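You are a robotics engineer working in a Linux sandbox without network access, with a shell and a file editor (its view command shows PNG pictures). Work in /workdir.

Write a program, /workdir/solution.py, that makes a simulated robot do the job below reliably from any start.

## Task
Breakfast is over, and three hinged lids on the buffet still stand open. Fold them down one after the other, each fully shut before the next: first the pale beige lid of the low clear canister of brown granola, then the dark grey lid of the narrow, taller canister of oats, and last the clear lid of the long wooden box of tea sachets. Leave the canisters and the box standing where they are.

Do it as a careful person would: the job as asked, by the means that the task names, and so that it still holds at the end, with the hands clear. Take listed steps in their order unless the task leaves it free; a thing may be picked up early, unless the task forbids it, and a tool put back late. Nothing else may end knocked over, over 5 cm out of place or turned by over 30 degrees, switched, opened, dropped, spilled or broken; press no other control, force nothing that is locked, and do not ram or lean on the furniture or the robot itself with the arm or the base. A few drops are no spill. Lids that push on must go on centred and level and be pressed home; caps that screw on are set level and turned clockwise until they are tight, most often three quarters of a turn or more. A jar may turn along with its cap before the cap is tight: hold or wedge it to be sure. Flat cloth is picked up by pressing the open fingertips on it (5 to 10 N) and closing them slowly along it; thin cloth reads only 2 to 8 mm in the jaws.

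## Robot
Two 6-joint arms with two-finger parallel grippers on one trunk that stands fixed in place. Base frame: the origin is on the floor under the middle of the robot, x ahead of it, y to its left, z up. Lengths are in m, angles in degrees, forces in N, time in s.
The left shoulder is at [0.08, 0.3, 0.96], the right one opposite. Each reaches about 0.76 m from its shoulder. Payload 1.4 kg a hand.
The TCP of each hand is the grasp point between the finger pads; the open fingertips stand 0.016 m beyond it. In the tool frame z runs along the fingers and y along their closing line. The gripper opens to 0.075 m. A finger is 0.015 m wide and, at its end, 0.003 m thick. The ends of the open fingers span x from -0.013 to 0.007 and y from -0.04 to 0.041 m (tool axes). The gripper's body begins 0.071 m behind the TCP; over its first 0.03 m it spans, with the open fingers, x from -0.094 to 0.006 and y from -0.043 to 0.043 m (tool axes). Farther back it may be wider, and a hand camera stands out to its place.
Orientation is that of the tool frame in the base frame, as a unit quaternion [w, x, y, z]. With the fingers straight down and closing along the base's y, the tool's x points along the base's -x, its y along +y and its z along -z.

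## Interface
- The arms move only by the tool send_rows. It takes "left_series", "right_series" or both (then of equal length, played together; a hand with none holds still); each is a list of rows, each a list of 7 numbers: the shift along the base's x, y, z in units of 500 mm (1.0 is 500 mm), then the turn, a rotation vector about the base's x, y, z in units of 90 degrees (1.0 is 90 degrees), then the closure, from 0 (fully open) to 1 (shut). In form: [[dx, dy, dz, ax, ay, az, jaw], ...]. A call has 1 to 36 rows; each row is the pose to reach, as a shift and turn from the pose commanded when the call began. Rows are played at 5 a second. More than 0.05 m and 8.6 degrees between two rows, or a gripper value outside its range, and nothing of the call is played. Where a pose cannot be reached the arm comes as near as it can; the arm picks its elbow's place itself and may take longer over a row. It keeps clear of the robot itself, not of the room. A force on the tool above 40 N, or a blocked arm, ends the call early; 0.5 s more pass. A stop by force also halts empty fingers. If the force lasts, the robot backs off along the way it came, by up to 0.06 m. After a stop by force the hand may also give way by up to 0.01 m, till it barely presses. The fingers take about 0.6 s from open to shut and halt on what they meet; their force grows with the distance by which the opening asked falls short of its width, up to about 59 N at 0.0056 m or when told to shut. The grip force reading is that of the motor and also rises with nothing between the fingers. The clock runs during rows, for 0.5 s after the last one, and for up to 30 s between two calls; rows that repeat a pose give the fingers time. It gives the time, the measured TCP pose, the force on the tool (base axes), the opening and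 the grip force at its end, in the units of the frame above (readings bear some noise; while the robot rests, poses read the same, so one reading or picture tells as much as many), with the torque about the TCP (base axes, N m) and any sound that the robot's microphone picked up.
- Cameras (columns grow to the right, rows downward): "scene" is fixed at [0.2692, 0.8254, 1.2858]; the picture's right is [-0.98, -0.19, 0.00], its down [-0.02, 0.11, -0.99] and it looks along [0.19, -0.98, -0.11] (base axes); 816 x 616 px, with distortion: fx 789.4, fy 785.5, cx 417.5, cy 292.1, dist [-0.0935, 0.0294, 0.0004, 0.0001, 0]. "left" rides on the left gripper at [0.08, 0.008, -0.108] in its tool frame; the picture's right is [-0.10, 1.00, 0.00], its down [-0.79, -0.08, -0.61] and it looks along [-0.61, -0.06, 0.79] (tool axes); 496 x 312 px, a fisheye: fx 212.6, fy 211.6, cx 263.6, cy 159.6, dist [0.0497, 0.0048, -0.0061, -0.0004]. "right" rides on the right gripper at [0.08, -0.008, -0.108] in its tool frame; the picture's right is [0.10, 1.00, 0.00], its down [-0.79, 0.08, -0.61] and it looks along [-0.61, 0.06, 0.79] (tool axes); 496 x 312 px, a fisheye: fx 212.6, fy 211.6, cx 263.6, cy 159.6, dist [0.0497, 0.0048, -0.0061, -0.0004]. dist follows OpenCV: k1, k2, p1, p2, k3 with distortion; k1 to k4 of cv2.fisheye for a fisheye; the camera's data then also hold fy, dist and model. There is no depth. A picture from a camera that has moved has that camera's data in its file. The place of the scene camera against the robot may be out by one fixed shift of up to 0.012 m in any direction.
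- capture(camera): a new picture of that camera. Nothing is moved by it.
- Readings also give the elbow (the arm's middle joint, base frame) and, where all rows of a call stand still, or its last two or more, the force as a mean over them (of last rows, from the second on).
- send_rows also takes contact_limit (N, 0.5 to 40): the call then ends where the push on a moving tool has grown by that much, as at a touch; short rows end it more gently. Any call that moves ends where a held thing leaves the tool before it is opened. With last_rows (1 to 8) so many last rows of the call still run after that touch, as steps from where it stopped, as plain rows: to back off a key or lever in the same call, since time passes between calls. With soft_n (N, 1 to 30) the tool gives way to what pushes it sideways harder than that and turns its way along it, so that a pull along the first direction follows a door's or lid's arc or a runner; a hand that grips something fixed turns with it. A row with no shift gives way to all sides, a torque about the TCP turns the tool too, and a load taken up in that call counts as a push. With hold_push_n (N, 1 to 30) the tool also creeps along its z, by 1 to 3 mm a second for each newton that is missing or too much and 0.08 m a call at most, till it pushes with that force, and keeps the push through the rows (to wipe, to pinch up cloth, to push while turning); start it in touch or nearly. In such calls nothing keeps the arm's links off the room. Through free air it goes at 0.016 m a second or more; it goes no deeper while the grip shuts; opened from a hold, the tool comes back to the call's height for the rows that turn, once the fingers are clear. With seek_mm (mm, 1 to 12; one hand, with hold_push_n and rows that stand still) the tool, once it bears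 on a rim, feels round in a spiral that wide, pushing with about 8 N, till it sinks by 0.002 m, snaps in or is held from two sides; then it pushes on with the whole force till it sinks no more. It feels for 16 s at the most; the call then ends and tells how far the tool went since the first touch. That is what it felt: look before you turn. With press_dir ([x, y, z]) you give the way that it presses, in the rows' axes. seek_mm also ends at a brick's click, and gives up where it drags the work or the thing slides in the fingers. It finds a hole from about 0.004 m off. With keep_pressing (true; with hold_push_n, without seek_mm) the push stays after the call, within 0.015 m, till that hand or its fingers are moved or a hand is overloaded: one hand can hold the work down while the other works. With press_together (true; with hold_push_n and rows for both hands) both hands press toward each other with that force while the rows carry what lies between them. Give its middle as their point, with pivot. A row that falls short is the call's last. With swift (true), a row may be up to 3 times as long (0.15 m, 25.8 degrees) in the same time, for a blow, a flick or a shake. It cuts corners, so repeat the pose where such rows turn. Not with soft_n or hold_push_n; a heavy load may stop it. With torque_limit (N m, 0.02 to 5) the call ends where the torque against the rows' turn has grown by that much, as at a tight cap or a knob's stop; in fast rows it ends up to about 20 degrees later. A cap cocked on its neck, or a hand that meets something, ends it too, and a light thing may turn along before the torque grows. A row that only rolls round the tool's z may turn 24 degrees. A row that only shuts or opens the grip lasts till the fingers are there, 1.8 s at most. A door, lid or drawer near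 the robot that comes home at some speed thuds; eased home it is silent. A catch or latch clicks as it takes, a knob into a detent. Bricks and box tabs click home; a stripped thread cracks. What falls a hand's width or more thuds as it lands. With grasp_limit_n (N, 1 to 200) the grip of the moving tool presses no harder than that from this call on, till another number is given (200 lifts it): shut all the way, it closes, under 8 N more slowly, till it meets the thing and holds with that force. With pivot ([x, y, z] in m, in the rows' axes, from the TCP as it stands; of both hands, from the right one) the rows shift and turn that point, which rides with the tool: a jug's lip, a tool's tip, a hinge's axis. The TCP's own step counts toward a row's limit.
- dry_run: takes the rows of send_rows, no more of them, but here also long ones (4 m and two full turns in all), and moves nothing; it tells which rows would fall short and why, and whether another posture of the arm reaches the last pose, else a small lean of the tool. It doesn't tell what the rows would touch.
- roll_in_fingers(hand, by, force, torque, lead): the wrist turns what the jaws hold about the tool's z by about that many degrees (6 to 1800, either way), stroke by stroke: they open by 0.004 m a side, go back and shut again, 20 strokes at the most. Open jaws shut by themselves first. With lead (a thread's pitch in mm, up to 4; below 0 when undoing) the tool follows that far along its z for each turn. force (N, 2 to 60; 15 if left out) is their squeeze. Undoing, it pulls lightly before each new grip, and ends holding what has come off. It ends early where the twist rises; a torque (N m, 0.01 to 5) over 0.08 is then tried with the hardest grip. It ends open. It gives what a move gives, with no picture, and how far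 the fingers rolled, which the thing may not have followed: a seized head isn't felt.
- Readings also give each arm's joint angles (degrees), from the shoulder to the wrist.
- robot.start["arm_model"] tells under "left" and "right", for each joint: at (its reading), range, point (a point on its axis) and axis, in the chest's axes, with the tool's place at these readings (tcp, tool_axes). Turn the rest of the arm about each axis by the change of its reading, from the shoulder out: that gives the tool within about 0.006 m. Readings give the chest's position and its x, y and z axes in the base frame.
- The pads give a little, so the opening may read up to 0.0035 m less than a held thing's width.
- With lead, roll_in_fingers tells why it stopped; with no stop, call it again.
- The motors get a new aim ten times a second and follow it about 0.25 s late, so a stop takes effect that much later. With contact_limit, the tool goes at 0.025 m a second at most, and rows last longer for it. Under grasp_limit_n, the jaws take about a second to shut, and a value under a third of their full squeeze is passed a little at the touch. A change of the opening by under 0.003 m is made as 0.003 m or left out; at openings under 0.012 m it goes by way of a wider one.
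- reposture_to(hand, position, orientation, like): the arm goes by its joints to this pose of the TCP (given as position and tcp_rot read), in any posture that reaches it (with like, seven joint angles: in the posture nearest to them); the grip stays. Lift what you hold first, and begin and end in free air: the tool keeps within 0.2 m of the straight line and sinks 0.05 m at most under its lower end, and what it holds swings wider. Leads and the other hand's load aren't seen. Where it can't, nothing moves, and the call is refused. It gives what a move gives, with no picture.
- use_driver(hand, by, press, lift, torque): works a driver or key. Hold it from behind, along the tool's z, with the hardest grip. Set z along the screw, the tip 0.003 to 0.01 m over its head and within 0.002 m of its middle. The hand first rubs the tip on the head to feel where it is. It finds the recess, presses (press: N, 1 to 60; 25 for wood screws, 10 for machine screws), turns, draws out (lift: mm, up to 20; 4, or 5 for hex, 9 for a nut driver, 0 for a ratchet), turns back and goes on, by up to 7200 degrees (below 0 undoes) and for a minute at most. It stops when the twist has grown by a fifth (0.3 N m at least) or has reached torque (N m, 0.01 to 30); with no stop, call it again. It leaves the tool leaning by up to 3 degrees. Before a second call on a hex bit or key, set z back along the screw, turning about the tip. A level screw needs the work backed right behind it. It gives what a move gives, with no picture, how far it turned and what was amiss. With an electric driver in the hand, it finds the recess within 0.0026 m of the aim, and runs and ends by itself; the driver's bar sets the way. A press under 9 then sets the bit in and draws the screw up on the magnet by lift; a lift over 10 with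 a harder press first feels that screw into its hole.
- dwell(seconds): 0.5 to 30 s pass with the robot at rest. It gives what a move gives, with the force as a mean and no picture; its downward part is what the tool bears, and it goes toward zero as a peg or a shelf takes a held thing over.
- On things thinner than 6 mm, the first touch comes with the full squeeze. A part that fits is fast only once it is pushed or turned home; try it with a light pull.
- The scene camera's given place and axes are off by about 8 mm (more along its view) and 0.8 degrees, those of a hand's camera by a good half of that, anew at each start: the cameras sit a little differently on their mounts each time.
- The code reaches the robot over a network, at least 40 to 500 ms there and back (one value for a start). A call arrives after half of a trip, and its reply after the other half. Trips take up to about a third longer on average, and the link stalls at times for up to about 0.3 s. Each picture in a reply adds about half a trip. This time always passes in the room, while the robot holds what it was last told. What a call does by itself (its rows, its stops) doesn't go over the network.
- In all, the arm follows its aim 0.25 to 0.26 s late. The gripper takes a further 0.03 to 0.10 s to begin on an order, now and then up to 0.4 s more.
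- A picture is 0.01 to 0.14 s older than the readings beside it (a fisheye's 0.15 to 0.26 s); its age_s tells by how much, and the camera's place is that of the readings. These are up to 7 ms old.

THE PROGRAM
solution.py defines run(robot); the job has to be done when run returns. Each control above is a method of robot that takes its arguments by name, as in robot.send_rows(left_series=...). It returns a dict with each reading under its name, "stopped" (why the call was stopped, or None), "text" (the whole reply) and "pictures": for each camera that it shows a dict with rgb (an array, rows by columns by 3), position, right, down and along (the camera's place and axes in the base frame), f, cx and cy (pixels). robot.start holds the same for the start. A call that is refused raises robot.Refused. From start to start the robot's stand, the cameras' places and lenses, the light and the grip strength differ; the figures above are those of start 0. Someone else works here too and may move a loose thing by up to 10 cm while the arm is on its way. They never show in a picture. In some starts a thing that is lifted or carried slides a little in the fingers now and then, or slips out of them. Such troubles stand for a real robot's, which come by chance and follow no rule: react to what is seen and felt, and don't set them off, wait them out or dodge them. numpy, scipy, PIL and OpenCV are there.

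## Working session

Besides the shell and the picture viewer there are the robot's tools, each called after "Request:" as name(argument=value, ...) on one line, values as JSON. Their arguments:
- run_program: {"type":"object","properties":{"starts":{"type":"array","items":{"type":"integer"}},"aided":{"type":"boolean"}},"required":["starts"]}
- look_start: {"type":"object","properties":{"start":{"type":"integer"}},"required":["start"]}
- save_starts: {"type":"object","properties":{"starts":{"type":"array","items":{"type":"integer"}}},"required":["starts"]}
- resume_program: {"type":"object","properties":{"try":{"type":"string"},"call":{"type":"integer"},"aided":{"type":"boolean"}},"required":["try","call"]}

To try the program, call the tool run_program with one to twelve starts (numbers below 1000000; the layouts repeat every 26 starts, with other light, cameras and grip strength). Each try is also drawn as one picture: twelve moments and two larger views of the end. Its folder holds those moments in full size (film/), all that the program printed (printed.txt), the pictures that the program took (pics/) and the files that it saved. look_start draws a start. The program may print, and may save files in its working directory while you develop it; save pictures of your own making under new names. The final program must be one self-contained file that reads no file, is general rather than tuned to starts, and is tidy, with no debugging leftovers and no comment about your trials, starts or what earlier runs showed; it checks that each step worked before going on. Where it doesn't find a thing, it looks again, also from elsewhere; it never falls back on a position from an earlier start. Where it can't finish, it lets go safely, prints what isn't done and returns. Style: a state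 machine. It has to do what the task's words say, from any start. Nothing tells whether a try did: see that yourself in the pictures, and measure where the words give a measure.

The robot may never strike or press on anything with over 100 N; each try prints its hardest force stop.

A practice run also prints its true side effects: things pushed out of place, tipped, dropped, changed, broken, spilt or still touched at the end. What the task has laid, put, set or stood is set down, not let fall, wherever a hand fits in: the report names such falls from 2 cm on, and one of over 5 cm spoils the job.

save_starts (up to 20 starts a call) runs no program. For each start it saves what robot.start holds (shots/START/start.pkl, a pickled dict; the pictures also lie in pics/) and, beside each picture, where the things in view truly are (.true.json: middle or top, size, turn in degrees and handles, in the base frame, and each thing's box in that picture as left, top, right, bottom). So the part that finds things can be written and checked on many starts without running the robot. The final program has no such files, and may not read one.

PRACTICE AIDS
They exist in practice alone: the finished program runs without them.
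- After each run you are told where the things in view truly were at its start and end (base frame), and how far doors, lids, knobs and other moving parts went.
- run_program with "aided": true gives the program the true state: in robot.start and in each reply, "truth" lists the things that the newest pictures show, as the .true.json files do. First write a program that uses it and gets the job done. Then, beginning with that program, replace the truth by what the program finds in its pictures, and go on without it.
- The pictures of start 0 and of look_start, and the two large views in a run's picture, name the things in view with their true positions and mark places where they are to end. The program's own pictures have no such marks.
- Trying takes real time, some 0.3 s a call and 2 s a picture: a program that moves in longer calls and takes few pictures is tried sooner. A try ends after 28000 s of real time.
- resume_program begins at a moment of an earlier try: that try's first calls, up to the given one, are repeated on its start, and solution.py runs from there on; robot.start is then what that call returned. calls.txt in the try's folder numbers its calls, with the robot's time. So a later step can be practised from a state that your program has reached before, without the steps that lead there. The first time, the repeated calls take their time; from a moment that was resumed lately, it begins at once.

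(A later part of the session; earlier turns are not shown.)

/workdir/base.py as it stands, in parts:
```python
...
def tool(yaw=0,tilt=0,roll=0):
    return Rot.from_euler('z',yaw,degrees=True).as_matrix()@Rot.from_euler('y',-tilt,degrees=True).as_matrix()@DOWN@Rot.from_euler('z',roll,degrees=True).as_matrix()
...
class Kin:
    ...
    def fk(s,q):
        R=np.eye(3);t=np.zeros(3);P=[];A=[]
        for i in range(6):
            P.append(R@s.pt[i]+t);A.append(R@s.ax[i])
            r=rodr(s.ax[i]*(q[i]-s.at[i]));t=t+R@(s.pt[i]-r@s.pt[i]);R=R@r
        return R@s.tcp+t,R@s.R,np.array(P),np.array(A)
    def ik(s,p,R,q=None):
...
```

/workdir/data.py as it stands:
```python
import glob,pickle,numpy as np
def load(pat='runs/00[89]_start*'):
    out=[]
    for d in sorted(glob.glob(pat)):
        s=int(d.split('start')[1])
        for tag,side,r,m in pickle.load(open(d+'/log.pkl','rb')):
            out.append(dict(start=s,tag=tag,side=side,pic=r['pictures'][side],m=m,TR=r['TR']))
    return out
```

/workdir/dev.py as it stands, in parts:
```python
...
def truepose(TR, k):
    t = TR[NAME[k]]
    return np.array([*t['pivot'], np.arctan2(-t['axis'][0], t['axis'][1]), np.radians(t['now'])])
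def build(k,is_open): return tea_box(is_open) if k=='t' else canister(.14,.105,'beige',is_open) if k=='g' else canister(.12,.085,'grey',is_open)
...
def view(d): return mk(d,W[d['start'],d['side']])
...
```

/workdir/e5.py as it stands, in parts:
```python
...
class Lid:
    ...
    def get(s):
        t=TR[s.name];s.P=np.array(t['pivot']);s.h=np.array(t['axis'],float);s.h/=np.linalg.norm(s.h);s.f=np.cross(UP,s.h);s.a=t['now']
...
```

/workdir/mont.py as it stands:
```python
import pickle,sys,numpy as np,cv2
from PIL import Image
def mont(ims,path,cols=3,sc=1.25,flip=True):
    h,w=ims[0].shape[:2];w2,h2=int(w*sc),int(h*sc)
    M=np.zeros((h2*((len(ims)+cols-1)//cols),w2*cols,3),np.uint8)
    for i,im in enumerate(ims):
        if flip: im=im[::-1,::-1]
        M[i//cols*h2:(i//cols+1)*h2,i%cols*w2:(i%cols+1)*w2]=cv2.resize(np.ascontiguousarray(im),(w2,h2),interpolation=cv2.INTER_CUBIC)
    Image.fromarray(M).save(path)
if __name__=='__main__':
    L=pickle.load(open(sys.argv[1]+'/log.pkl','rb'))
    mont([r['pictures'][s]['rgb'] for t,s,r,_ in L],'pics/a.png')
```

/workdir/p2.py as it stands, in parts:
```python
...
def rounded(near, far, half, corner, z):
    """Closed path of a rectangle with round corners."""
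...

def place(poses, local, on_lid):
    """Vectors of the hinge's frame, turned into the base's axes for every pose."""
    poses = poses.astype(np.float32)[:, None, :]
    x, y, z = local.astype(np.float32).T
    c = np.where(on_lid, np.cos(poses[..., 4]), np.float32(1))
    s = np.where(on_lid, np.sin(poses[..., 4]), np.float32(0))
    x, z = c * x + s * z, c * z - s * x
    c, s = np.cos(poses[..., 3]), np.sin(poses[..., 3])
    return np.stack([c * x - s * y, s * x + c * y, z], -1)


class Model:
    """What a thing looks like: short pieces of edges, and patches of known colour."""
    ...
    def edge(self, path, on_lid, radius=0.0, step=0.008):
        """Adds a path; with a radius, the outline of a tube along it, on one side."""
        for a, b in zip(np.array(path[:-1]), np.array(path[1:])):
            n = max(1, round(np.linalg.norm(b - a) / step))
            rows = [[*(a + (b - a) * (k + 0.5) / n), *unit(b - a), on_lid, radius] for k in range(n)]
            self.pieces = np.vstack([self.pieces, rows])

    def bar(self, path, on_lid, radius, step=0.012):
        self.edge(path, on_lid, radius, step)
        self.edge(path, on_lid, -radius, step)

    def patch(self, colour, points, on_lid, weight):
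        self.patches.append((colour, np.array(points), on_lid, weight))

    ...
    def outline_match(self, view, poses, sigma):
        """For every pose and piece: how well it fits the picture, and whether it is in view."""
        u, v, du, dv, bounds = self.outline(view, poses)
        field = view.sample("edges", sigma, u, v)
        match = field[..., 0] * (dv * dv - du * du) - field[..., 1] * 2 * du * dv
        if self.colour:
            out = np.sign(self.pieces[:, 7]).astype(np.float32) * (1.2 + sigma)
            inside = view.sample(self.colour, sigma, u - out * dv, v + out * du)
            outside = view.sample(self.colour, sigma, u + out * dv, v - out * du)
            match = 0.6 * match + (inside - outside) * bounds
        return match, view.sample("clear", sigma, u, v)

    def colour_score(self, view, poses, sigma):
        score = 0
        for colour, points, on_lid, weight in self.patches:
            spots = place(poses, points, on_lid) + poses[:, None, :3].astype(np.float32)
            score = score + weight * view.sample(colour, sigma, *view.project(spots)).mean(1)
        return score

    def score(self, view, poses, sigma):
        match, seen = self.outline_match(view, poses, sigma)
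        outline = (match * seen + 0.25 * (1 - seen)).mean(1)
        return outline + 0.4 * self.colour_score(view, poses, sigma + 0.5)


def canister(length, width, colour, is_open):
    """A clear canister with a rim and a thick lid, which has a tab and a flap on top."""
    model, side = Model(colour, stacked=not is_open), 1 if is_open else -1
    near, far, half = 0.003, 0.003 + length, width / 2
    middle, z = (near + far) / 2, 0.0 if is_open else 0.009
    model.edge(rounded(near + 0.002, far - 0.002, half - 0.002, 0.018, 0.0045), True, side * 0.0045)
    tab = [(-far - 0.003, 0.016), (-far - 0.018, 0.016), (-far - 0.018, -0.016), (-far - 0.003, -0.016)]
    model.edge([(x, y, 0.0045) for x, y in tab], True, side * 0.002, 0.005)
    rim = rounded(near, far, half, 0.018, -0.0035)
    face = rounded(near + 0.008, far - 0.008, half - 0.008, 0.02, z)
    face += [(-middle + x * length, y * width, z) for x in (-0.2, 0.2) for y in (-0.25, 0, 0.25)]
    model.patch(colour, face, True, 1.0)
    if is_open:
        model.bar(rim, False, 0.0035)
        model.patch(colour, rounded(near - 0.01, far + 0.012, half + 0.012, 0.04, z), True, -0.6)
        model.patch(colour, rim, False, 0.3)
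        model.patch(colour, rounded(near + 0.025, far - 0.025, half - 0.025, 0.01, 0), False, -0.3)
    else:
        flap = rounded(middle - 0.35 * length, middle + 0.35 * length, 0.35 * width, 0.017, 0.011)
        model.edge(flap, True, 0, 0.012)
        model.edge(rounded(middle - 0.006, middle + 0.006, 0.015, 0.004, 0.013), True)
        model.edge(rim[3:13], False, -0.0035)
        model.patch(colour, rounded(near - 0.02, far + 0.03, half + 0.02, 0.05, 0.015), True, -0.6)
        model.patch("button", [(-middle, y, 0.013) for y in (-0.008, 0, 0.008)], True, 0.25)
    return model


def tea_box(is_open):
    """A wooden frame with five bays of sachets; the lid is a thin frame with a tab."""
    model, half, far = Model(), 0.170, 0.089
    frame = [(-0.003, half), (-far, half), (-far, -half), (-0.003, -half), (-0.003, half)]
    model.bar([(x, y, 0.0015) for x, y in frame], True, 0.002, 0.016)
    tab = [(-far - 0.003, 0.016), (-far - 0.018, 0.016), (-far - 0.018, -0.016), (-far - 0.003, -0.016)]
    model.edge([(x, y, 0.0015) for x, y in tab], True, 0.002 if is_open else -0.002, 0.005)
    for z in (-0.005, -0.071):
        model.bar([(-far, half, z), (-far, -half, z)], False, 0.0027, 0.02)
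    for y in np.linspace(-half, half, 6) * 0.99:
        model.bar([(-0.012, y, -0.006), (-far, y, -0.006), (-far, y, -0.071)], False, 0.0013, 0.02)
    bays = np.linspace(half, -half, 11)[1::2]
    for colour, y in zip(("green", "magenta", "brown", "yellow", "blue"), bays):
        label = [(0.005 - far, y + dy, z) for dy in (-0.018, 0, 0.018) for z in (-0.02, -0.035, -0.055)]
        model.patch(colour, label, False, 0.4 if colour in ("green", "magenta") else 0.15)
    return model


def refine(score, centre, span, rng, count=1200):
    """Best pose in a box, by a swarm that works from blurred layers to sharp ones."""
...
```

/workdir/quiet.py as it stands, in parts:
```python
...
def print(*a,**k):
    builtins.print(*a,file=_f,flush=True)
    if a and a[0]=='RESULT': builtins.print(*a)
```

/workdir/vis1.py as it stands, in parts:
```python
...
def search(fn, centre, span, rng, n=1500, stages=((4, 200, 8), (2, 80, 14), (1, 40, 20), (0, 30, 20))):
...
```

View /workdir/pics/a.png

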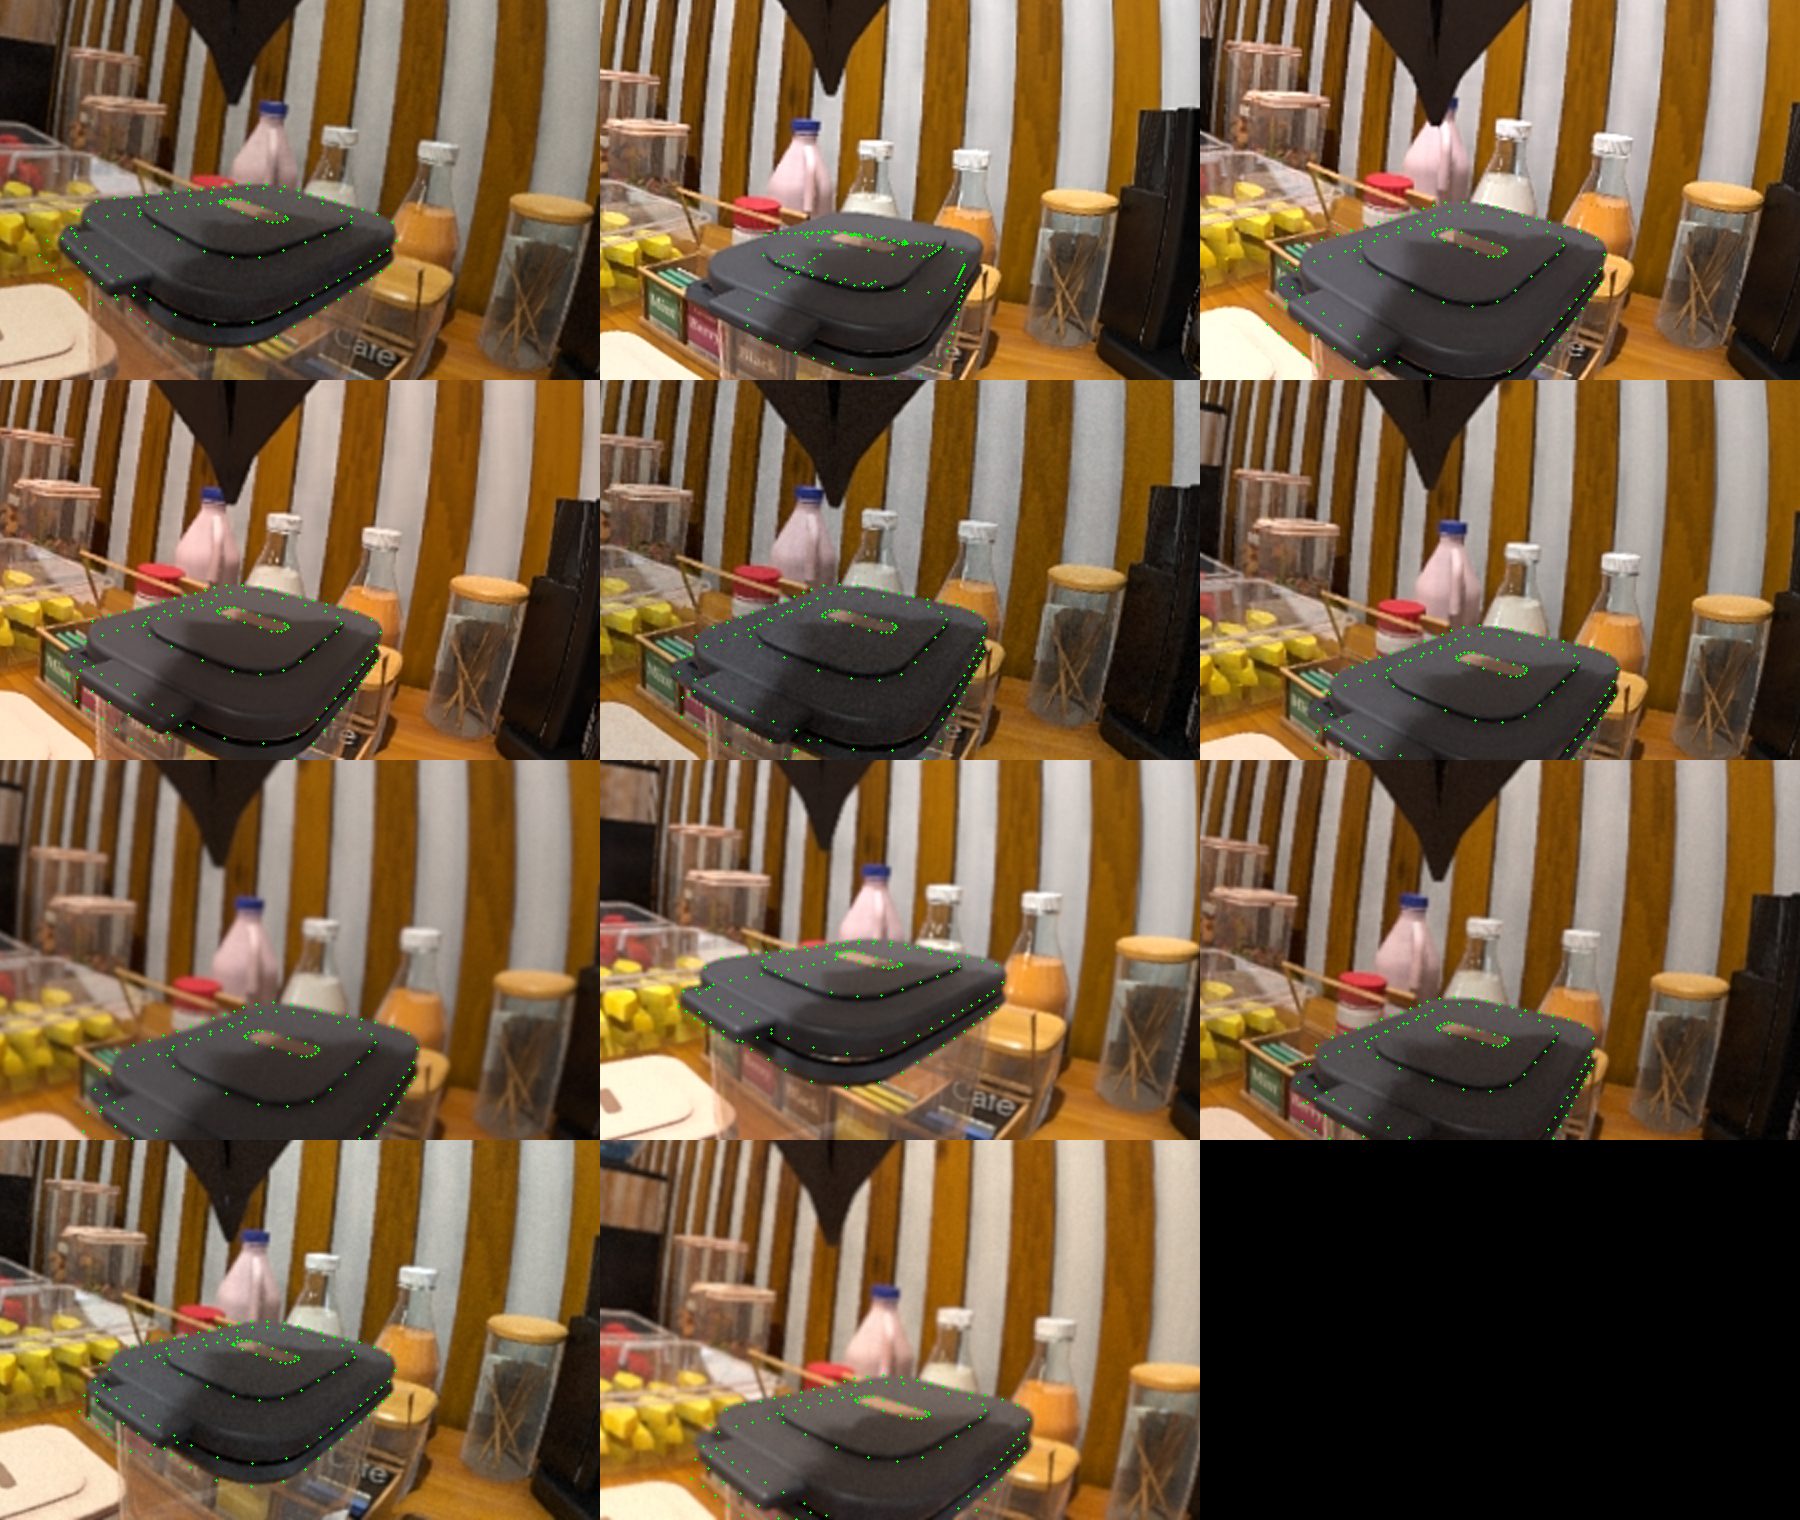

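```bash
cd /workdir && python - <<'EOF'
s=open('p2.py').read()
s=s.replace("match = 0.6 * match + (inside - outside) * bounds","match = 0.5 * match + (inside - outside) * bounds * (2 if self.stacked else 1)")
open('p2.py','w').write(s)
EOF
cat > fit4.py <<'EOF'
from dev import *
rng=np.random.default_rng(0)
def can(length,width,colour,is_open,p):
    model, side = Model(colour, stacked=not is_open), 1 if is_open else -1
    near, far, half = 0.003, 0.003 + length, width / 2
    middle, z = (near + far) / 2, 0.0 if is_open else 0.009
    model.edge(rounded(near + p['in'], far - p['in'], half - p['in'], p['c'], p['lz']), True, side * p['lr'])
    tab = [(-far - 0.003, p['tw']), (-far - p['tl'], p['tw']), (-far - p['tl'], -p['tw']), (-far - 0.003, -p['tw'])]
    model.edge([(x, y, p['tz']) for x, y in tab], True, side * 0.002, 0.005)
    rim = rounded(near-p['ro'], far+p['ro'], half+p['ro'], p['rc'], p['rz'] if is_open else p['rz2'])
    face = rounded(near + 0.008, far - 0.008, half - 0.008, 0.02, z)
    model.patch(colour, face, True, 1.0)
    if is_open:
        model.bar(rim, False, p['rr'])
    else:
        flap = rounded(middle - p['fl']*10 * length, middle + p['fl']*10 * length, p['fw']*10 * width, p['fc'], p['fz'])
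        model.edge(flap, True, 0, 0.012)
        model.edge(rounded(middle - p['bl'], middle + p['bl'], p['bw'], 0.004, p['bz']), True)
        model.edge(rim[3:13], False, -p['rr'])
    return model
par={'in':.002,'c':.018,'lz':.0045,'lr':.0045,'tw':.016,'tl':.018,'tz':.0045,'ro':0,'rc':.018,'rz':-.0035,'rz2':-.006,'rr':.0035,'fl':.035,'fw':.035,'fc':.017,'fz':.011,'bl':.006,'bw':.015,'bz':.013}
V=[]
for d in D:
    k=d['tag'][0]
    if k in 'go' and d['tag'][1:] in('look','up','done','back'):
        tp=truepose(d['TR'],k);V.append([view(d),tp.copy(),tp,d['tag'],d['start']])
def models(p): return {(k,o):can(*a,o,p) for k,a in(('g',(.14,.105,'beige')),('o',(.12,.085,'grey'))) for o in(0,1)}
def total(p):
    M=models(p);return np.mean([M[t[0],int(q[4]>.5)].score(v,q[None],.7)[0] for v,q,_,t,_ in V])
# per start and hand: the offset seen in the look view anchors the others
for it in range(5):
    M=models(par);off={}
    for e in V:
        v,q,tp,t,s=e;m=M[t[0],int(tp[4]>.5)]
        c=tp+off.get((s,t[0]),0)
        pen=0 if t[1:]=='look' else .015
        e[1],sc=refine(lambda P,sg:m.score(v,P,sg)-pen*(((P-c)[:,:3]/.005)**2).sum(1),c,np.array([.02,.02,.015,.08,0]),rng,400)
        if t[1:]=='look': off[s,t[0]]=e[1]-tp
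    best=total(par)
    for key in par:
        base=par[key]
        for dl in([-.003,-.0015,-.0007,.0007,.0015,.003] if it<2 else[-.001,-.0005,.0005,.001]):
            q=dict(par);q[key]=base+dl
            if key=='bl' and q[key]<.0045: continue
            t=total(q)
            if t>best: best=t;par=q
    print(round(best,3),{a:round(b,4) for a,b in par.items()},flush=True)
for tag in[a+b for a in'go' for b in('look','up','done','back')]:
    E=np.array([(e[1]-e[2])*U for e in V if e[3]==tag]);print(tag,E.mean(0),E.std(0))
EOF
export OMP_NUM_THREADS=1; time python fit4.py
```

```text
0.795 {'in': 0.0013, 'c': 0.0187, 'lz': 0.0045, 'lr': 0.0045, 'tw': 0.016, 'tl': 0.015, 'tz': 0.0052, 'ro': 0, 'rc': 0.018, 'rz': -0.0035, 'rz2': -0.006, 'rr': 0.0035, 'fl': 0.035, 'fw': 0.035, 'fc': 0.0177, 'fz': 0.0125, 'bl': 0.006, 'bw': 0.0135, 'bz': 0.0123}
0.801 {'in': 0.0013, 'c': 0.0187, 'lz': 0.0045, 'lr': 0.0045, 'tw': 0.016, 'tl': 0.015, 'tz': 0.0052, 'ro': 0, 'rc': 0.018, 'rz': -0.0035, 'rz2': -0.006, 'rr': 0.0035, 'fl': 0.0357, 'fw': 0.0357, 'fc': 0.0192, 'fz': 0.0125, 'bl': 0.006, 'bw': 0.0135, 'bz': 0.0123}
0.802 {'in': 0.0013, 'c': 0.0182, 'lz': 0.0045, 'lr': 0.0045, 'tw': 0.0155, 'tl': 0.015, 'tz': 0.0057, 'ro': 0, 'rc': 0.018, 'rz': -0.0035, 'rz2': -0.006, 'rr': 0.0035, 'fl': 0.0367, 'fw': 0.0357, 'fc': 0.0202, 'fz': 0.013, 'bl': 0.006, 'bw': 0.014, 'bz': 0.0123}
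0.803 {'in': 0.0013, 'c': 0.0182, 'lz': 0.0045, 'lr': 0.0045, 'tw': 0.0155, 'tl': 0.015, 'tz': 0.0057, 'ro': 0, 'rc': 0.0175, 'rz': -0.0035, 'rz2': -0.006, 'rr': 0.0035, 'fl': 0.0372, 'fw': 0.0357, 'fc': 0.0212, 'fz': 0.013, 'bl': 0.006, 'bw': 0.014, 'bz': 0.0123}
0.805 {'in': 0.0013, 'c': 0.0182, 'lz': 0.0045, 'lr': 0.0045, 'tw': 0.0155, 'tl': 0.015, 'tz': 0.0062, 'ro': 0, 'rc': 0.0175, 'rz': -0.0035, 'rz2': -0.006, 'rr': 0.0035, 'fl': 0.0377, 'fw': 0.0352, 'fc': 0.0222, 'fz': 0.013, 'bl': 0.006, 'bw': 0.014, 'bz': 0.0123}
glook [-0.9 -1.3  0.5 -0.9  0. ] [5.3 7.  4.6 1.7 0. ]
gup [-5.  -1.3 -0.8  0.1  0. ] [5.8 7.  5.8 2.8 0. ]
gdone [-3.9 -1.1 -0.4 -0.   0. ] [5.7 6.8 5.4 2.4 0. ]
gback [-0.7 -0.1  4.1 -0.7  0. ] [5.7 7.  4.7 1.7 0. ]
olook [-1.7 -3.7 -0.2 -0.3  0. ] [5.8 5.1 5.3 1.1 0. ]
oup [-2.  -0.7  3.7 -1.   0. ] [4.7 5.3 5.5 2.3 0. ]
odone [-4.9 -1.3  5.2  0.6  0. ] [5.3 5.5 5.1 1.4 0. ]
oback [-2.3 -5.4  3.6  0.6  0. ] [6.3 4.9 4.8 1.1 0. ]
real	0m56.283s
user	0m54.760s
sys	0m1.512s
```

```bash
cd /workdir && python - <<'EOF'
s=open('p2.py').read()
s=s.replace("rounded(near + 0.002, far - 0.002, half - 0.002, 0.018, 0.0045)","rounded(near + 0.0013, far - 0.0013, half - 0.0013, 0.018, 0.0045)")
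s=s.replace('''    tab = [(-far - 0.003, 0.016), (-far - 0.018, 0.016), (-far - 0.018, -0.016), (-far - 0.003, -0.016)]
    model.edge([(x, y, 0.0045) for x, y in tab], True, side * 0.002, 0.005)
    rim = rounded(near, far, half, 0.018, -0.0035)''','''    model.edge(tab(far, 0.0055), True, side * 0.002, 0.005)
    rim = rounded(near, far, half, 0.018, -0.0035 if is_open else -0.006)''')
s=s.replace('''    tab = [(-far - 0.003, 0.016), (-far - 0.018, 0.016), (-far - 0.018, -0.016), (-far - 0.003, -0.016)]
    model.edge([(x, y, 0.0015) for x, y in tab], True,''','''    model.edge(tab(far, 0.0015), True,''')
s=s.replace("rounded(middle - 0.35 * length, middle + 0.35 * length, 0.35 * width, 0.017, 0.011)","rounded(middle - 0.37 * length, middle + 0.37 * length, 0.355 * width, 0.021, 0.013)")
s=s.replace("0.015, 0.004, 0.013), True)","0.014, 0.004, 0.013), True)")
s=s.replace('''def place(''','''def tab(edge, z):
    """Path round the tab that stands out from the middle of a lid's front edge."""
    return [(-edge - out, y, z) for out, y in ((0.003, 0.0155), (0.016, 0.0155), (0.016, -0.0155), (0.003, -0.0155))]


def place(''')
s=s.replace("half, far = Model(), 0.170, 0.089","half, far = Model(), 0.169, 0.089")
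s+='''def search(view, model, centre, span, rng):
    """Best pose in a wide box: colours pick likely places, and each of them is refined."""
    poses = centre + span * rng.uniform(-1, 1, (60000, 5))
    values = np.concatenate([model.colour_score(view, part, 3) for part in np.split(poses, 12)])
    poses = poses[np.argsort(-values)[:3000]]
    poses = poses[np.argsort(-model.score(view, poses, 3))]
    reach = np.array([0.05, 0.04, 0.03, 0.3, span[4]])
    results = []
    while len(poses) and len(results) < 10:
        start = np.r_[poses[0, :4], centre[4]]
        results.append(refine(lambda p, sigma: model.score(view, p, sigma), start, reach, rng))
        poses = poses[np.linalg.norm(poses[:, :3] - start[:3], axis=1) > 0.035]
    return sorted(results, key=lambda result: -result[1])


'''
open('p2.py','w').write(s)
EOF
cat > glob.py.txt <<'EOF'
EOF
rm glob.py.txt; cat > gs.py <<'EOF'
from dev import *
rng=np.random.default_rng(0)
for spec in sys.argv[1].split(','):
    k,tag=spec.split(':');m=build(k,True);t0=time.time();o=[]
    for d in D:
        if d['tag']!=tag: continue
        v=view(d);tp=truepose(d['TR'],k)
        c=np.array([.65,0,.9+dict(g=.076,o=.202,t=.079)[k],0,np.radians(80)]);span=np.array([.25,.45,.06,.5,np.radians(45)])
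        R=search(v,m,c,span,rng);p,sc=R[0]
        far=[s for q,s in R if np.abs(q-tp)[:3].max()>.045]
        hits=sum(np.abs(q-p)[:3].max()<.01 for q,s in R)
        o.append(f'{np.round((p-tp)*U).astype(int)} {sc:.2f} x{hits} false {max(far+[0]):.2f}')
    print(spec,'%.1fs'%((time.time()-t0)/11));print('\n'.join('   '+x for x in o))
EOF
export OMP_NUM_THREADS=1; (python gs.py g:SL,o:SR,g:SL3 > f1.txt 2>&1 & python gs.py t:SL2,o:oback,o:SL > f2.txt 2>&1; wait); cat f1.txt f2.txt
```

```text
g:SL 1.2s
   [-4  7  5  1 -1] 1.13 x5 false 0.72
   [ 1  1  4  0 -2] 0.98 x5 false 0.78
   [ 3  5 -4  0  0] 1.18 x5 false 0.85
   [  0 -21  -4  -2  -5] 1.03 x6 false 0.80
   [ 9 -8 -6 -2  0] 1.04 x5 false 0.80
   [ 7 -4 -8 -1 -2] 1.17 x5 false 0.78
   [-6  1  1  0 -4] 1.07 x4 false 0.66
   [-6  8  8  1  3] 1.18 x4 false 0.74
   [  9  -3 -13   0  -3] 1.18 x5 false 0.85
   [ -6 -13   3  -3  -3] 1.13 x4 false 0.79
   [-11 -11   1  -2  -3] 1.08 x4 false 0.69
o:SR 1.2s
   [ 61  35 -18 -11  -9] 0.53 x1 false 0.53
   [-108  533  -29    5    0] 0.39 x1 false 0.39
   [-12   7  -7   1   0] 0.70 x4 false 0.60
   [-122  428  -10   36   42] 0.43 x2 false 0.43
   [-127  465  -16   37    4] 0.41 x1 false 0.41
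   [ 0 -1 -8  1  1] 0.76 x3 false 0.62
   [-2  2 -7  0  4] 0.70 x2 false 0.59
   [15  2  5 -4 -4] 0.65 x2 false 0.62
   [ 13  -6 -10   2  -3] 0.62 x3 false 0.55
   [21  0 -4 -4 -3] 0.57 x1 false 0.52
   [  7 -16  -3  -3  -2] 0.66 x3 false 0.59
g:SL3 1.3s
   [-74  -3 -66 -12  48] 0.53 x1 false 0.53
   [-40 -29 -72 -24  39] 0.50 x2 false 0.50
   [-19 254 -22  10  35] 0.52 x1 false 0.52
   [ 84 403  20  -4 122] 0.43 x2 false 0.43
   [-21 136  55   0  71] 0.41 x1 false 0.41
   [ 72 328  35   1  64] 0.45 x1 false 0.45
   [ 261 -348  -69   -3   44] 0.47 x1 false 0.47
   [-109    5  -37  -20   65] 0.57 x3 false 0.57
   [-43 -29 -83 -24  41] 0.48 x1 false 0.48
   [384 -24 -76  18 101] 0.51 x1 false 0.51
   [-90 -13 -65 -11  43] 0.55 x1 false 0.55
t:SL2 1.7s
   [19 12 -9  2  3] 0.63 x7 false 0.51
   [25  9 -7  0  3] 0.63 x5 false 0.59
   [ 25   8 -15   2   1] 0.72 x5 false 0.65
   [ 11 -22  -8  -3   1] 0.64 x4 false 0.54
   [ 23  -5 -13  -1   2] 0.64 x6 false 0.59
   [ 29  -6 -18   1   2] 0.71 x6 false 0.63
   [ 14   1 -10   1   2] 0.69 x5 false 0.61
   [13 13 -3  1  0] 0.63 x6 false 0.52
   [-3  5 -7  1 -4] 0.63 x5 false 0.57
   [ 15 -23  -7  -2   2] 0.70 x4 false 0.62
   [ -5 -18  -3  -3  -2] 0.61 x6 false 0.46
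o:oback 1.2s
   [-39 323  15 -26  88] 0.65 x1 false 0.65
   [ 48 500 -25 -30  88] 0.53 x1 false 0.53
   [-121  233   20  -24   87] 0.56 x1 false 0.56
   [ -46 -248  -70   14   71] 0.43 x1 false 0.43
   [-79  -9 -40  24  36] 0.41 x1 false 0.41
   [-57   9 -48  34  35] 0.46 x1 false 0.46
   [-72 312  13 -25  87] 0.58 x1 false 0.58
   [  1 407   1 -26  87] 0.67 x1 false 0.67
   [-60 -30 -51  12  35] 0.46 x1 false 0.46
   [-52 389  -9  40  81] 0.45 x1 false 0.45
   [-28 327   9 -27  89] 0.65 x1 false 0.65
o:SL 1.1s
   [-193 -528  -24  -14  -30] 0.51 x1 false 0.51
   [-223 -289   17   22   14] 0.51 x1 false 0.51
   [-228 -229   70   17   15] 0.55 x1 false 0.55
   [ 48 -59  -8  13 -12] 0.53 x3 false 0.53
   [ 179 -130  -44  -17  -35] 0.45 x1 false 0.45
   [-142   59  -44  -33  -19] 0.45 x1 false 0.45
   [-190 -335   67   17   14] 0.54 x1 false 0.54
   [-204 -311   73   20   14] 0.57 x1 false 0.57
   [122 -67 -34  15 -16] 0.49 x3 false 0.49
   [-143   44  -42  -32  -29] 0.50 x3 false 0.50
   [-92 -21 -69 -29 -14] 0.44 x2 false 0.44
```

```bash
cd /workdir && for d in runs/00[89]_start*; do echo -n "${d##*start}: "; grep RESULT $d/out.txt | cut -d' ' -f2-20 | tr '\n' '|'; echo; done; cat > t7.py <<'EOF'
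from base import *
import pickle
np.set_printoptions(precision=0,suppress=True,linewidth=200)
st=pickle.load(open('shots/0/start.pkl','rb'))
KP=np.array([80,80,80,10,10,10.])
for side in('left','right'): print(np.degrees(Kin(st,side).rng).T)
for nm,(gx,gy) in dict(A=(.533,.18),B=(.583,.08),C=(.533,.13)).items():
    for k,side,tip in(('g','left',(gx-.115,gy,.99)),('o','right',(gx+.06-.095,gy-.14,1.115)),('t','left',(gx+.178-.063,gy+.104,.983))):
        K=Kin(st,side);tip=np.array(tip);yaw=np.degrees(np.arctan2(tip[1]-K.pt[0][1],tip[0]-K.pt[0][0]));o=[]
        for t in range(12,85,4):
            R=tool(yaw,t);q=K.ik(tip-.016*R[:,2],R)
            if q is None: continue
            a,b,P,A=K.fk(q);g=np.cross(A,tip-P)@[0,0,-1]/KP
            lim=np.where(g>0,K.rng[:,1]-np.radians(2),K.rng[:,0]+np.radians(2));lim[2]=np.radians(24) if g[2]<0 else lim[2]
            F=(lim-q)/np.where(abs(g)<1e-9,1e-9,g);F[F<0]=999
            o.append(f'{t}:{F.min():.0f}(j{F.argmin()},q2={np.degrees(q[2]):.0f},q3={np.degrees(q[3]):.0f})')
        print(nm,k,*o[:7])
EOF
python t7.py; sed -n 1,400p runs/009_start21/out.txt | grep -A14 "^touch" | cut -c1-170 | tail -42
```

```text
0: 
10: 
2: 
1: g 6 [3.24, -1.75, 6.86] True -0.0 [-0.2  0.2 -3.9]|o 10 [-3.37, -1.81, 5.91] True -0.0 [-3.  -2.9 -7. ]|t 14 [-5.48, 0.72, 10.67] True -0.0 [-4.5  1.7 -9.4]|
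13: g 8 [2.57, -1.41, 8.37] True -0.0 [-0.3  0.8 -4.8]|o 10 [0.77, -0.06, 9.1] True -0.0 [-2.1 -1.2 -7. ]|t 12 [-1.95, 0.37, 10.1] True -0.0 [-5.1  1.2 -8.9]|
19: g 12 [-2.09, 0.79, 8.03] True -0.0 [-0.1  0.8 -5.4]|o 6 [-0.56, -0.66, 3.59] True 0.3 [-2.1 -2.2 -4.6]|t 14 [0.09, 0.47, 11.81] True -0.0 [-3.2  0.8 -8.2]|
21: g 12 [-2.17, 0.4, 7.95] True 0.2 [-0.5  0.5 -5.3]|o 12 [-1.0, -0.6, 8.96] True -0.0 [-2.4 -1.6 -8.1]|t 28 [0.85, -0.42, 13.41] True -0.0 [-71.9   9.8 -97.9]|
3: g 4 [-3.72, 1.88, -0.06] True 0.6 [-0.2  0.7 -1.7]|o 10 [-2.3, -2.31, 6.77] True 0.2 [-4.5 -3.3 -6.5]|t 8 [4.86, -0.19, 9.57] True -0.0 [-0.3  0.1 -5.2]|
7: g 4 [3.08, -1.57, 4.78] True 0.4 [ 0.   0.5 -2.9]|o 4 [4.8, 2.18, 6.54] True 0.0 [-0.9  0.3 -5.1]|t 8 [4.43, -0.42, 8.57] True -0.0 [-1.1 -0.1 -6.6]|
8: g 10 [0.46, 0.11, 7.63] True 0.7 [-0.6 -0.1 -3.4]|o 4 [2.54, 2.22, 5.95] True -0.0 [ 0.5 -0.2 -3.3]|t 12 [-3.91, 0.36, 8.35] True -0.0 [-2.5  0.3 -7.4]|
9: g 8 [0.5, -0.11, 6.11] True 0.3 [-0.7  0.  -3.6]|o 12 [-0.91, -0.75, 9.7] True -0.0 [-2.2 -1.8 -8.9]|t 10 [-2.99, 0.16, 6.59] True -0.0 [-1.5  0.3 -6.4]|
[[-148.  -88.    2.  -88.    2. -118.]
 [ 173.  118.  175.   88.  178.  118.]]
[[-148.  -88.    2.  -88.    2. -118.]
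 [ 173.  118.  175.   88.  178.  118.]]
A g 12:192(j3,q2=71,q3=75) 16:106(j3,q2=78,q3=69) 20:87(j3,q2=84,q3=63) 24:78(j3,q2=90,q3=57) 28:74(j3,q2=95,q3=51) 32:71(j3,q2=101,q3=46) 36:70(j3,q2=106,q3=40)
A o 52:32(j3,q2=42,q3=54) 56:40(j3,q2=56,q3=43) 60:46(j3,q2=66,q3=33) 64:51(j3,q2=74,q3=25) 68:55(j3,q2=82,q3=16) 72:59(j3,q2=88,q3=8) 76:63(j3,q2=94,q3=0)
A t 40:45(j3,q2=40,q3=52) 44:54(j3,q2=54,q3=41) 48:59(j3,q2=65,q3=31) 52:63(j3,q2=73,q3=22) 56:67(j3,q2=81,q3=14) 60:70(j3,q2=87,q3=6) 64:73(j3,q2=93,q3=-2)
B g 16:17(j3,q2=37,q3=83) 20:49(j3,q2=51,q3=73) 24:58(j3,q2=61,q3=65) 28:62(j3,q2=70,q3=57) 32:64(j3,q2=77,q3=50) 36:66(j3,q2=84,q3=43) 40:67(j3,q2=91,q3=36)
B o 48:24(j3,q2=31,q3=64) 52:35(j3,q2=49,q3=51) 56:41(j3,q2=60,q3=41) 60:47(j3,q2=70,q3=32) 64:51(j3,q2=78,q3=24) 68:55(j3,q2=85,q3=16) 72:59(j3,q2=91,q3=8)
B t 52:50(j3,q2=40,q3=36) 56:57(j3,q2=54,q3=25) 60:62(j3,q2=63,q3=15) 64:67(j3,q2=71,q3=6) 68:70(j3,q2=78,q3=-3) 72:74(j3,q2=84,q3=-12) 76:78(j3,q2=88,q3=-20)
C g 12:157(j3,q2=64,q3=77) 16:96(j3,q2=72,q3=70) 20:82(j3,q2=78,q3=64) 24:76(j3,q2=85,q3=58) 28:73(j3,q2=91,q3=52) 32:71(j3,q2=96,q3=46) 36:70(j3,q2=102,q3=40)
C o 48:30(j3,q2=45,q3=59) 52:37(j3,q2=57,q3=48) 56:43(j3,q2=67,q3=40) 60:48(j3,q2=75,q3=31) 64:52(j3,q2=83,q3=23) 68:56(j3,q2=90,q3=15) 72:60(j3,q2=96,q3=7)
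C t 40:43(j3,q2=37,q3=54) 44:53(j3,q2=52,q3=42) 48:58(j3,q2=63,q3=32) 52:63(j3,q2=72,q3=23) 56:66(j3,q2=79,q3=15) 60:70(j3,q2=86,q3=6) 64:73(j3,q2=92,q3=-2)
F=10 left t 33.5 cmd [0.405 0.132 0.987] err [ 8.  -3.5 23.9] [-2.4 -4.5 -0. ] F [-1.2, 0.9, 7.2] None  gran=1.7 oats=70.0 tea =65.0 can=[0.46, 0.13, 0.938] -90.0 0
F=12 left t 34.6 cmd [0.403 0.133 0.982] err [ 9.5 -4.4 25.3] [-2.8 -5.3  0. ] F [-2.1, 0.5, 6.8] None  gran=0.2 oats=70.0 tea =65.0 can=[0.46, 0.13, 0.938] -90.0 0
       ['heard: click']
RESULT g 12 [-2.17, 0.4, 7.95] True 0.2 [-0.5  0.5 -5.3]
release left t 37.1 cmd [0.411 0.129 1.074] err [ 6.2 -1.9  0.2] [-0.5 -1.1  0.1] F [-3.5, 1.4, -4.0] None  gran=-0.0 oats=70.0 tea =65.0 can=[0.46, 0.13, 0.938] -90.0 0
back left t 39.2 cmd [0.359 0.183 1.17 ] err [ 0.7 -1.7 -1.7] [ 0.5  0.6 -0.2] F [2.4, -1.2, 3.4] None  gran=-0.0 oats=70.0 tea =65.0 can=[0.46, 0.13, 0.938] -90.0 0
 left t 41.1 cmd [0.27 0.23 1.18] err [0.8 0.3 1.6] [0.  0.  0.2] F [-0.8, -2.2, 2.8] None  gran=-0.0 oats=70.0 tea =65.0 can=[0.46, 0.13, 0.938] -90.0 0
look right t 43.5 cmd [ 0.402 -0.099  1.231] err [-0.7 -2.   0.8] [ 0.1 -0.4 -0. ] F [-2.3, -1.2, -4.1] None  gran=-0.0 oats=70.0 tea =65.0 can=[0.46, 0.13, 0.938] -90.0 
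near right t 46.1 cmd [ 0.504 -0.051  1.283] err [-2.6  0.2  2.8] [0.3 0.2 0.3] F [-0.4, 0.2, 0.9] None  gran=-0.0 oats=70.0 tea =65.0 can=[0.46, 0.13, 0.938] -90.0 0
hover right t 48.1 cmd [ 0.591 -0.002  1.278] err [-4.5 -0.3  9.7] [ 0.7 -0.6 -0. ] F [-3.7, -1.8, 0.3] None  gran=-0.0 oats=70.0 tea =65.0 can=[0.46, 0.13, 0.938] -90.0 
--
touch right t 63.9 cmd [ 0.485 -0.014  1.123] err [-0.2 -0.9  2.7] [ 0.4 -0.5 -0.1] F [1.4, 0.6, 2.5] None  gran=-0.0 oats=2.5 tea =65.0
q0 [34. 36. 30. 69. 89. -1.] tip [ 0.4939 -0.0073  1.1146]
F=4 right t 65.5 cmd [ 0.477 -0.02   1.1  ] err [ 8.2  4.8 24.2] [ 3.1 -4.8 -0. ] F [0.0, -0.5, 3.7] None  gran=-0.0 oats=2.2 tea =65.0
F=6 right t 66.8 cmd [ 0.472 -0.023  1.088] err [12.9  8.2 35. ] [ 4.6 -7.   0.1] F [-2.3, -0.8, 3.7] None  gran=-0.0 oats=2.0 tea =65.0
F=8 right t 68.2 cmd [ 0.468 -0.026  1.077] err [16.7 11.3 46. ] [ 6.1 -9.3  0.2] F [-3.0, -1.9, 4.4] None  gran=-0.0 oats=1.8 tea =65.0
F=10 right t 69.6 cmd [ 0.462 -0.03   1.066] err [22.7 15.5 55.9] [  7.6 -11.8   0. ] F [-0.5, -0.1, 8.9] None  gran=-0.0 oats=1.6 tea =65.0
F=12 right t 71.0 cmd [ 0.457 -0.033  1.055] err [25.4 17.4 63.1] [  8.7 -13.2   0.2] F [-1.3, -0.7, 8.9] None  gran=-0.0 oats=-0.0 tea =65.0
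       ['heard: click']
RESULT o 12 [-1.0, -0.6, 8.96] True -0.0 [-2.4 -1.6 -8.1]
release right t 73.6 cmd [ 0.482 -0.016  1.198] err [ 1.7  1.5 -5.9] [-0.2  0.6  0.1] F [2.7, 1.5, 2.6] None  gran=-0.0 oats=-0.0 tea =65.0
back right t 75.7 cmd [ 0.402 -0.099  1.231] err [ 2.9  3.9 -5.8] [-0.3  0.5  0.4] F [0.3, 1.0, -1.9] None  gran=-0.0 oats=-0.0 tea =65.0 can=[0.46, 0.13, 0.938] -90.0 0
 right t 78.0 cmd [ 0.28 -0.23  1.22] err [1.5 0.5 1.5] [ 0.2 -0.4 -0.3] F [-1.2, 1.7, -0.3] None  gran=-0.0 oats=-0.0 tea =65.0 can=[0.46, 0.13, 0.938] -90.0 0
look left t 80.8 cmd [0.521 0.208 1.128] err [1.7 1.1 2.6] [-0.  -0.9 -0.5] F [-3.8, 1.1, -2.9] None  gran=-0.0 oats=-0.0 tea =65.0 can=[0.46, 0.13, 0.938] -90.0 0
near left t 83.2 cmd [0.615 0.242 1.15 ] err [ 1.3 -0.6 -7.9] [ 0.4  1.3 -0.3] F [2.4, -1.8, 0.1] None  gran=-0.0 oats=-0.0 tea =65.0
hover left t 85.1 cmd [0.707 0.233 1.111] err [1.7 4.  7. ] [ 0.3 -1.1  0. ] F [-1.8, 1.2, -0.5] None  gran=-0.0 oats=-0.0 tea =65.0
--
touch left t 98.3 cmd [0.634 0.236 0.994] err [-1.1  1.2 29.4] [-0.1 -3.   0.1] F [-7.0, 0.7, 3.3] None  gran=-0.0 oats=-0.0 tea =2.2
q0 [ 6. 50. 30. 59. 90. -0.] tip [0.6428 0.236  1.0104]
F=4 left t 99.7 cmd [0.62  0.239 0.995] err [ 7.4 -0.6 24.7] [-0.5 -4.3  0. ] F [-3.2, 0.1, 2.7] None  gran=-0.0 oats=-0.0 tea =2.3
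F=6 left t 101.1 cmd [0.614 0.239 0.982] err [13.2 -1.3 36.2] [-0.8 -6.7  0. ] F [2.4, -0.9, 7.3] None  gran=-0.0 oats=-0.0 tea =2.1
F=8 left t 102.5 cmd [0.606 0.24  0.969] err [18.3 -1.4 46.1] [-1.  -8.8  0. ] F [0.3, -0.4, 8.4] None  gran=-0.0 oats=-0.0 tea =2.0
F=10 left t 103.8 cmd [0.599 0.241 0.957] err [25.3 -2.2 57.1] [ -1.2 -11.3  -0.1] F [1.1, -0.1, 11.2] None  gran=-0.0 oats=-0.0 tea =1.8
F=12 left t 105.2 cmd [0.591 0.242 0.945] err [0.8 0.1 0.7] [-0.  -0.2  0. ] F [-5.6, 0.2, -2.8] None  gran=-0.0 oats=-0.0 tea =3.8
F=14 left t 106.6 cmd [0.583 0.243 0.934] err [1.3 0.2 6. ] [-0.1 -0.6  0.1] F [4.5, -0.4, 4.5] None  gran=-0.0 oats=-0.0 tea =2.4
F=16 left t 108.0 cmd [0.574 0.244 0.923] err [ 6.4 -0.2 14.2] [-0.1 -2.6  0.1] F [4.0, 0.0, 4.5] None  gran=-0.0 oats=-0.0 tea =2.3 can=[0.46, 0.13, 0.938] -90.0 0
F=18 left t 109.4 cmd [0.565 0.245 0.913] err [11.8 -0.5 22.2] [-0.4 -4.8  0.1] F [4.1, -0.3, 6.1] None  gran=-0.0 oats=-0.0 tea =2.1 can=[0.46, 0.13, 0.938] -90.0 0
F=20 left t 110.8 cmd [0.556 0.246 0.904] err [16.5 -1.2 29.9] [-0.5 -6.2  0.1] F [-6.3, 0.6, 3.4] None  gran=-0.0 oats=-0.0 tea =2.2 can=[0.46, 0.13, 0.938] -90.0 0
F=22 left t 112.2 cmd [0.547 0.247 0.894] err [22.  -1.6 37.3] [-0.5 -8.1  0.1] F [-1.9, 0.4, 8.5] None  gran=-0.0 oats=-0.0 tea =2.0 can=[0.46, 0.13, 0.938] -90.0 0
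F=24 left t 113.6 cmd [0.538 0.248 0.886] err [28.1 -2.  44.3] [ -0.7 -10.    0. ] F [-2.9, 1.0, 8.3] None  gran=-0.0 oats=-0.0 tea =1.8 can=[0.46, 0.13, 0.938] -90.0 0
F=26 left t 115.0 cmd [0.528 0.249 0.878] err [35.4 -2.1 50.7] [ -0.7 -12.3   0. ] F [-3.1, -0.5, 9.8] None  gran=-0.0 oats=-0.0 tea =1.7 can=[0.46, 0.13, 0.938] -90.0 0
F=28 left t 116.4 cmd [0.518 0.25  0.871] err [42.5 -2.7 54.6] [ -0.9 -14.4  -0.1] F [1.1, -0.5, 13.1] None  gran=-0.0 oats=-0.0 tea =-0.0 can=[0.46, 0.13, 0.938] -90.0 0grep: runs/008_start0/out.txt: No such file or directory
grep: runs/008_start10/out.txt: No such file or directory
grep: runs/008_start2/out.txt: No such file or directory
```

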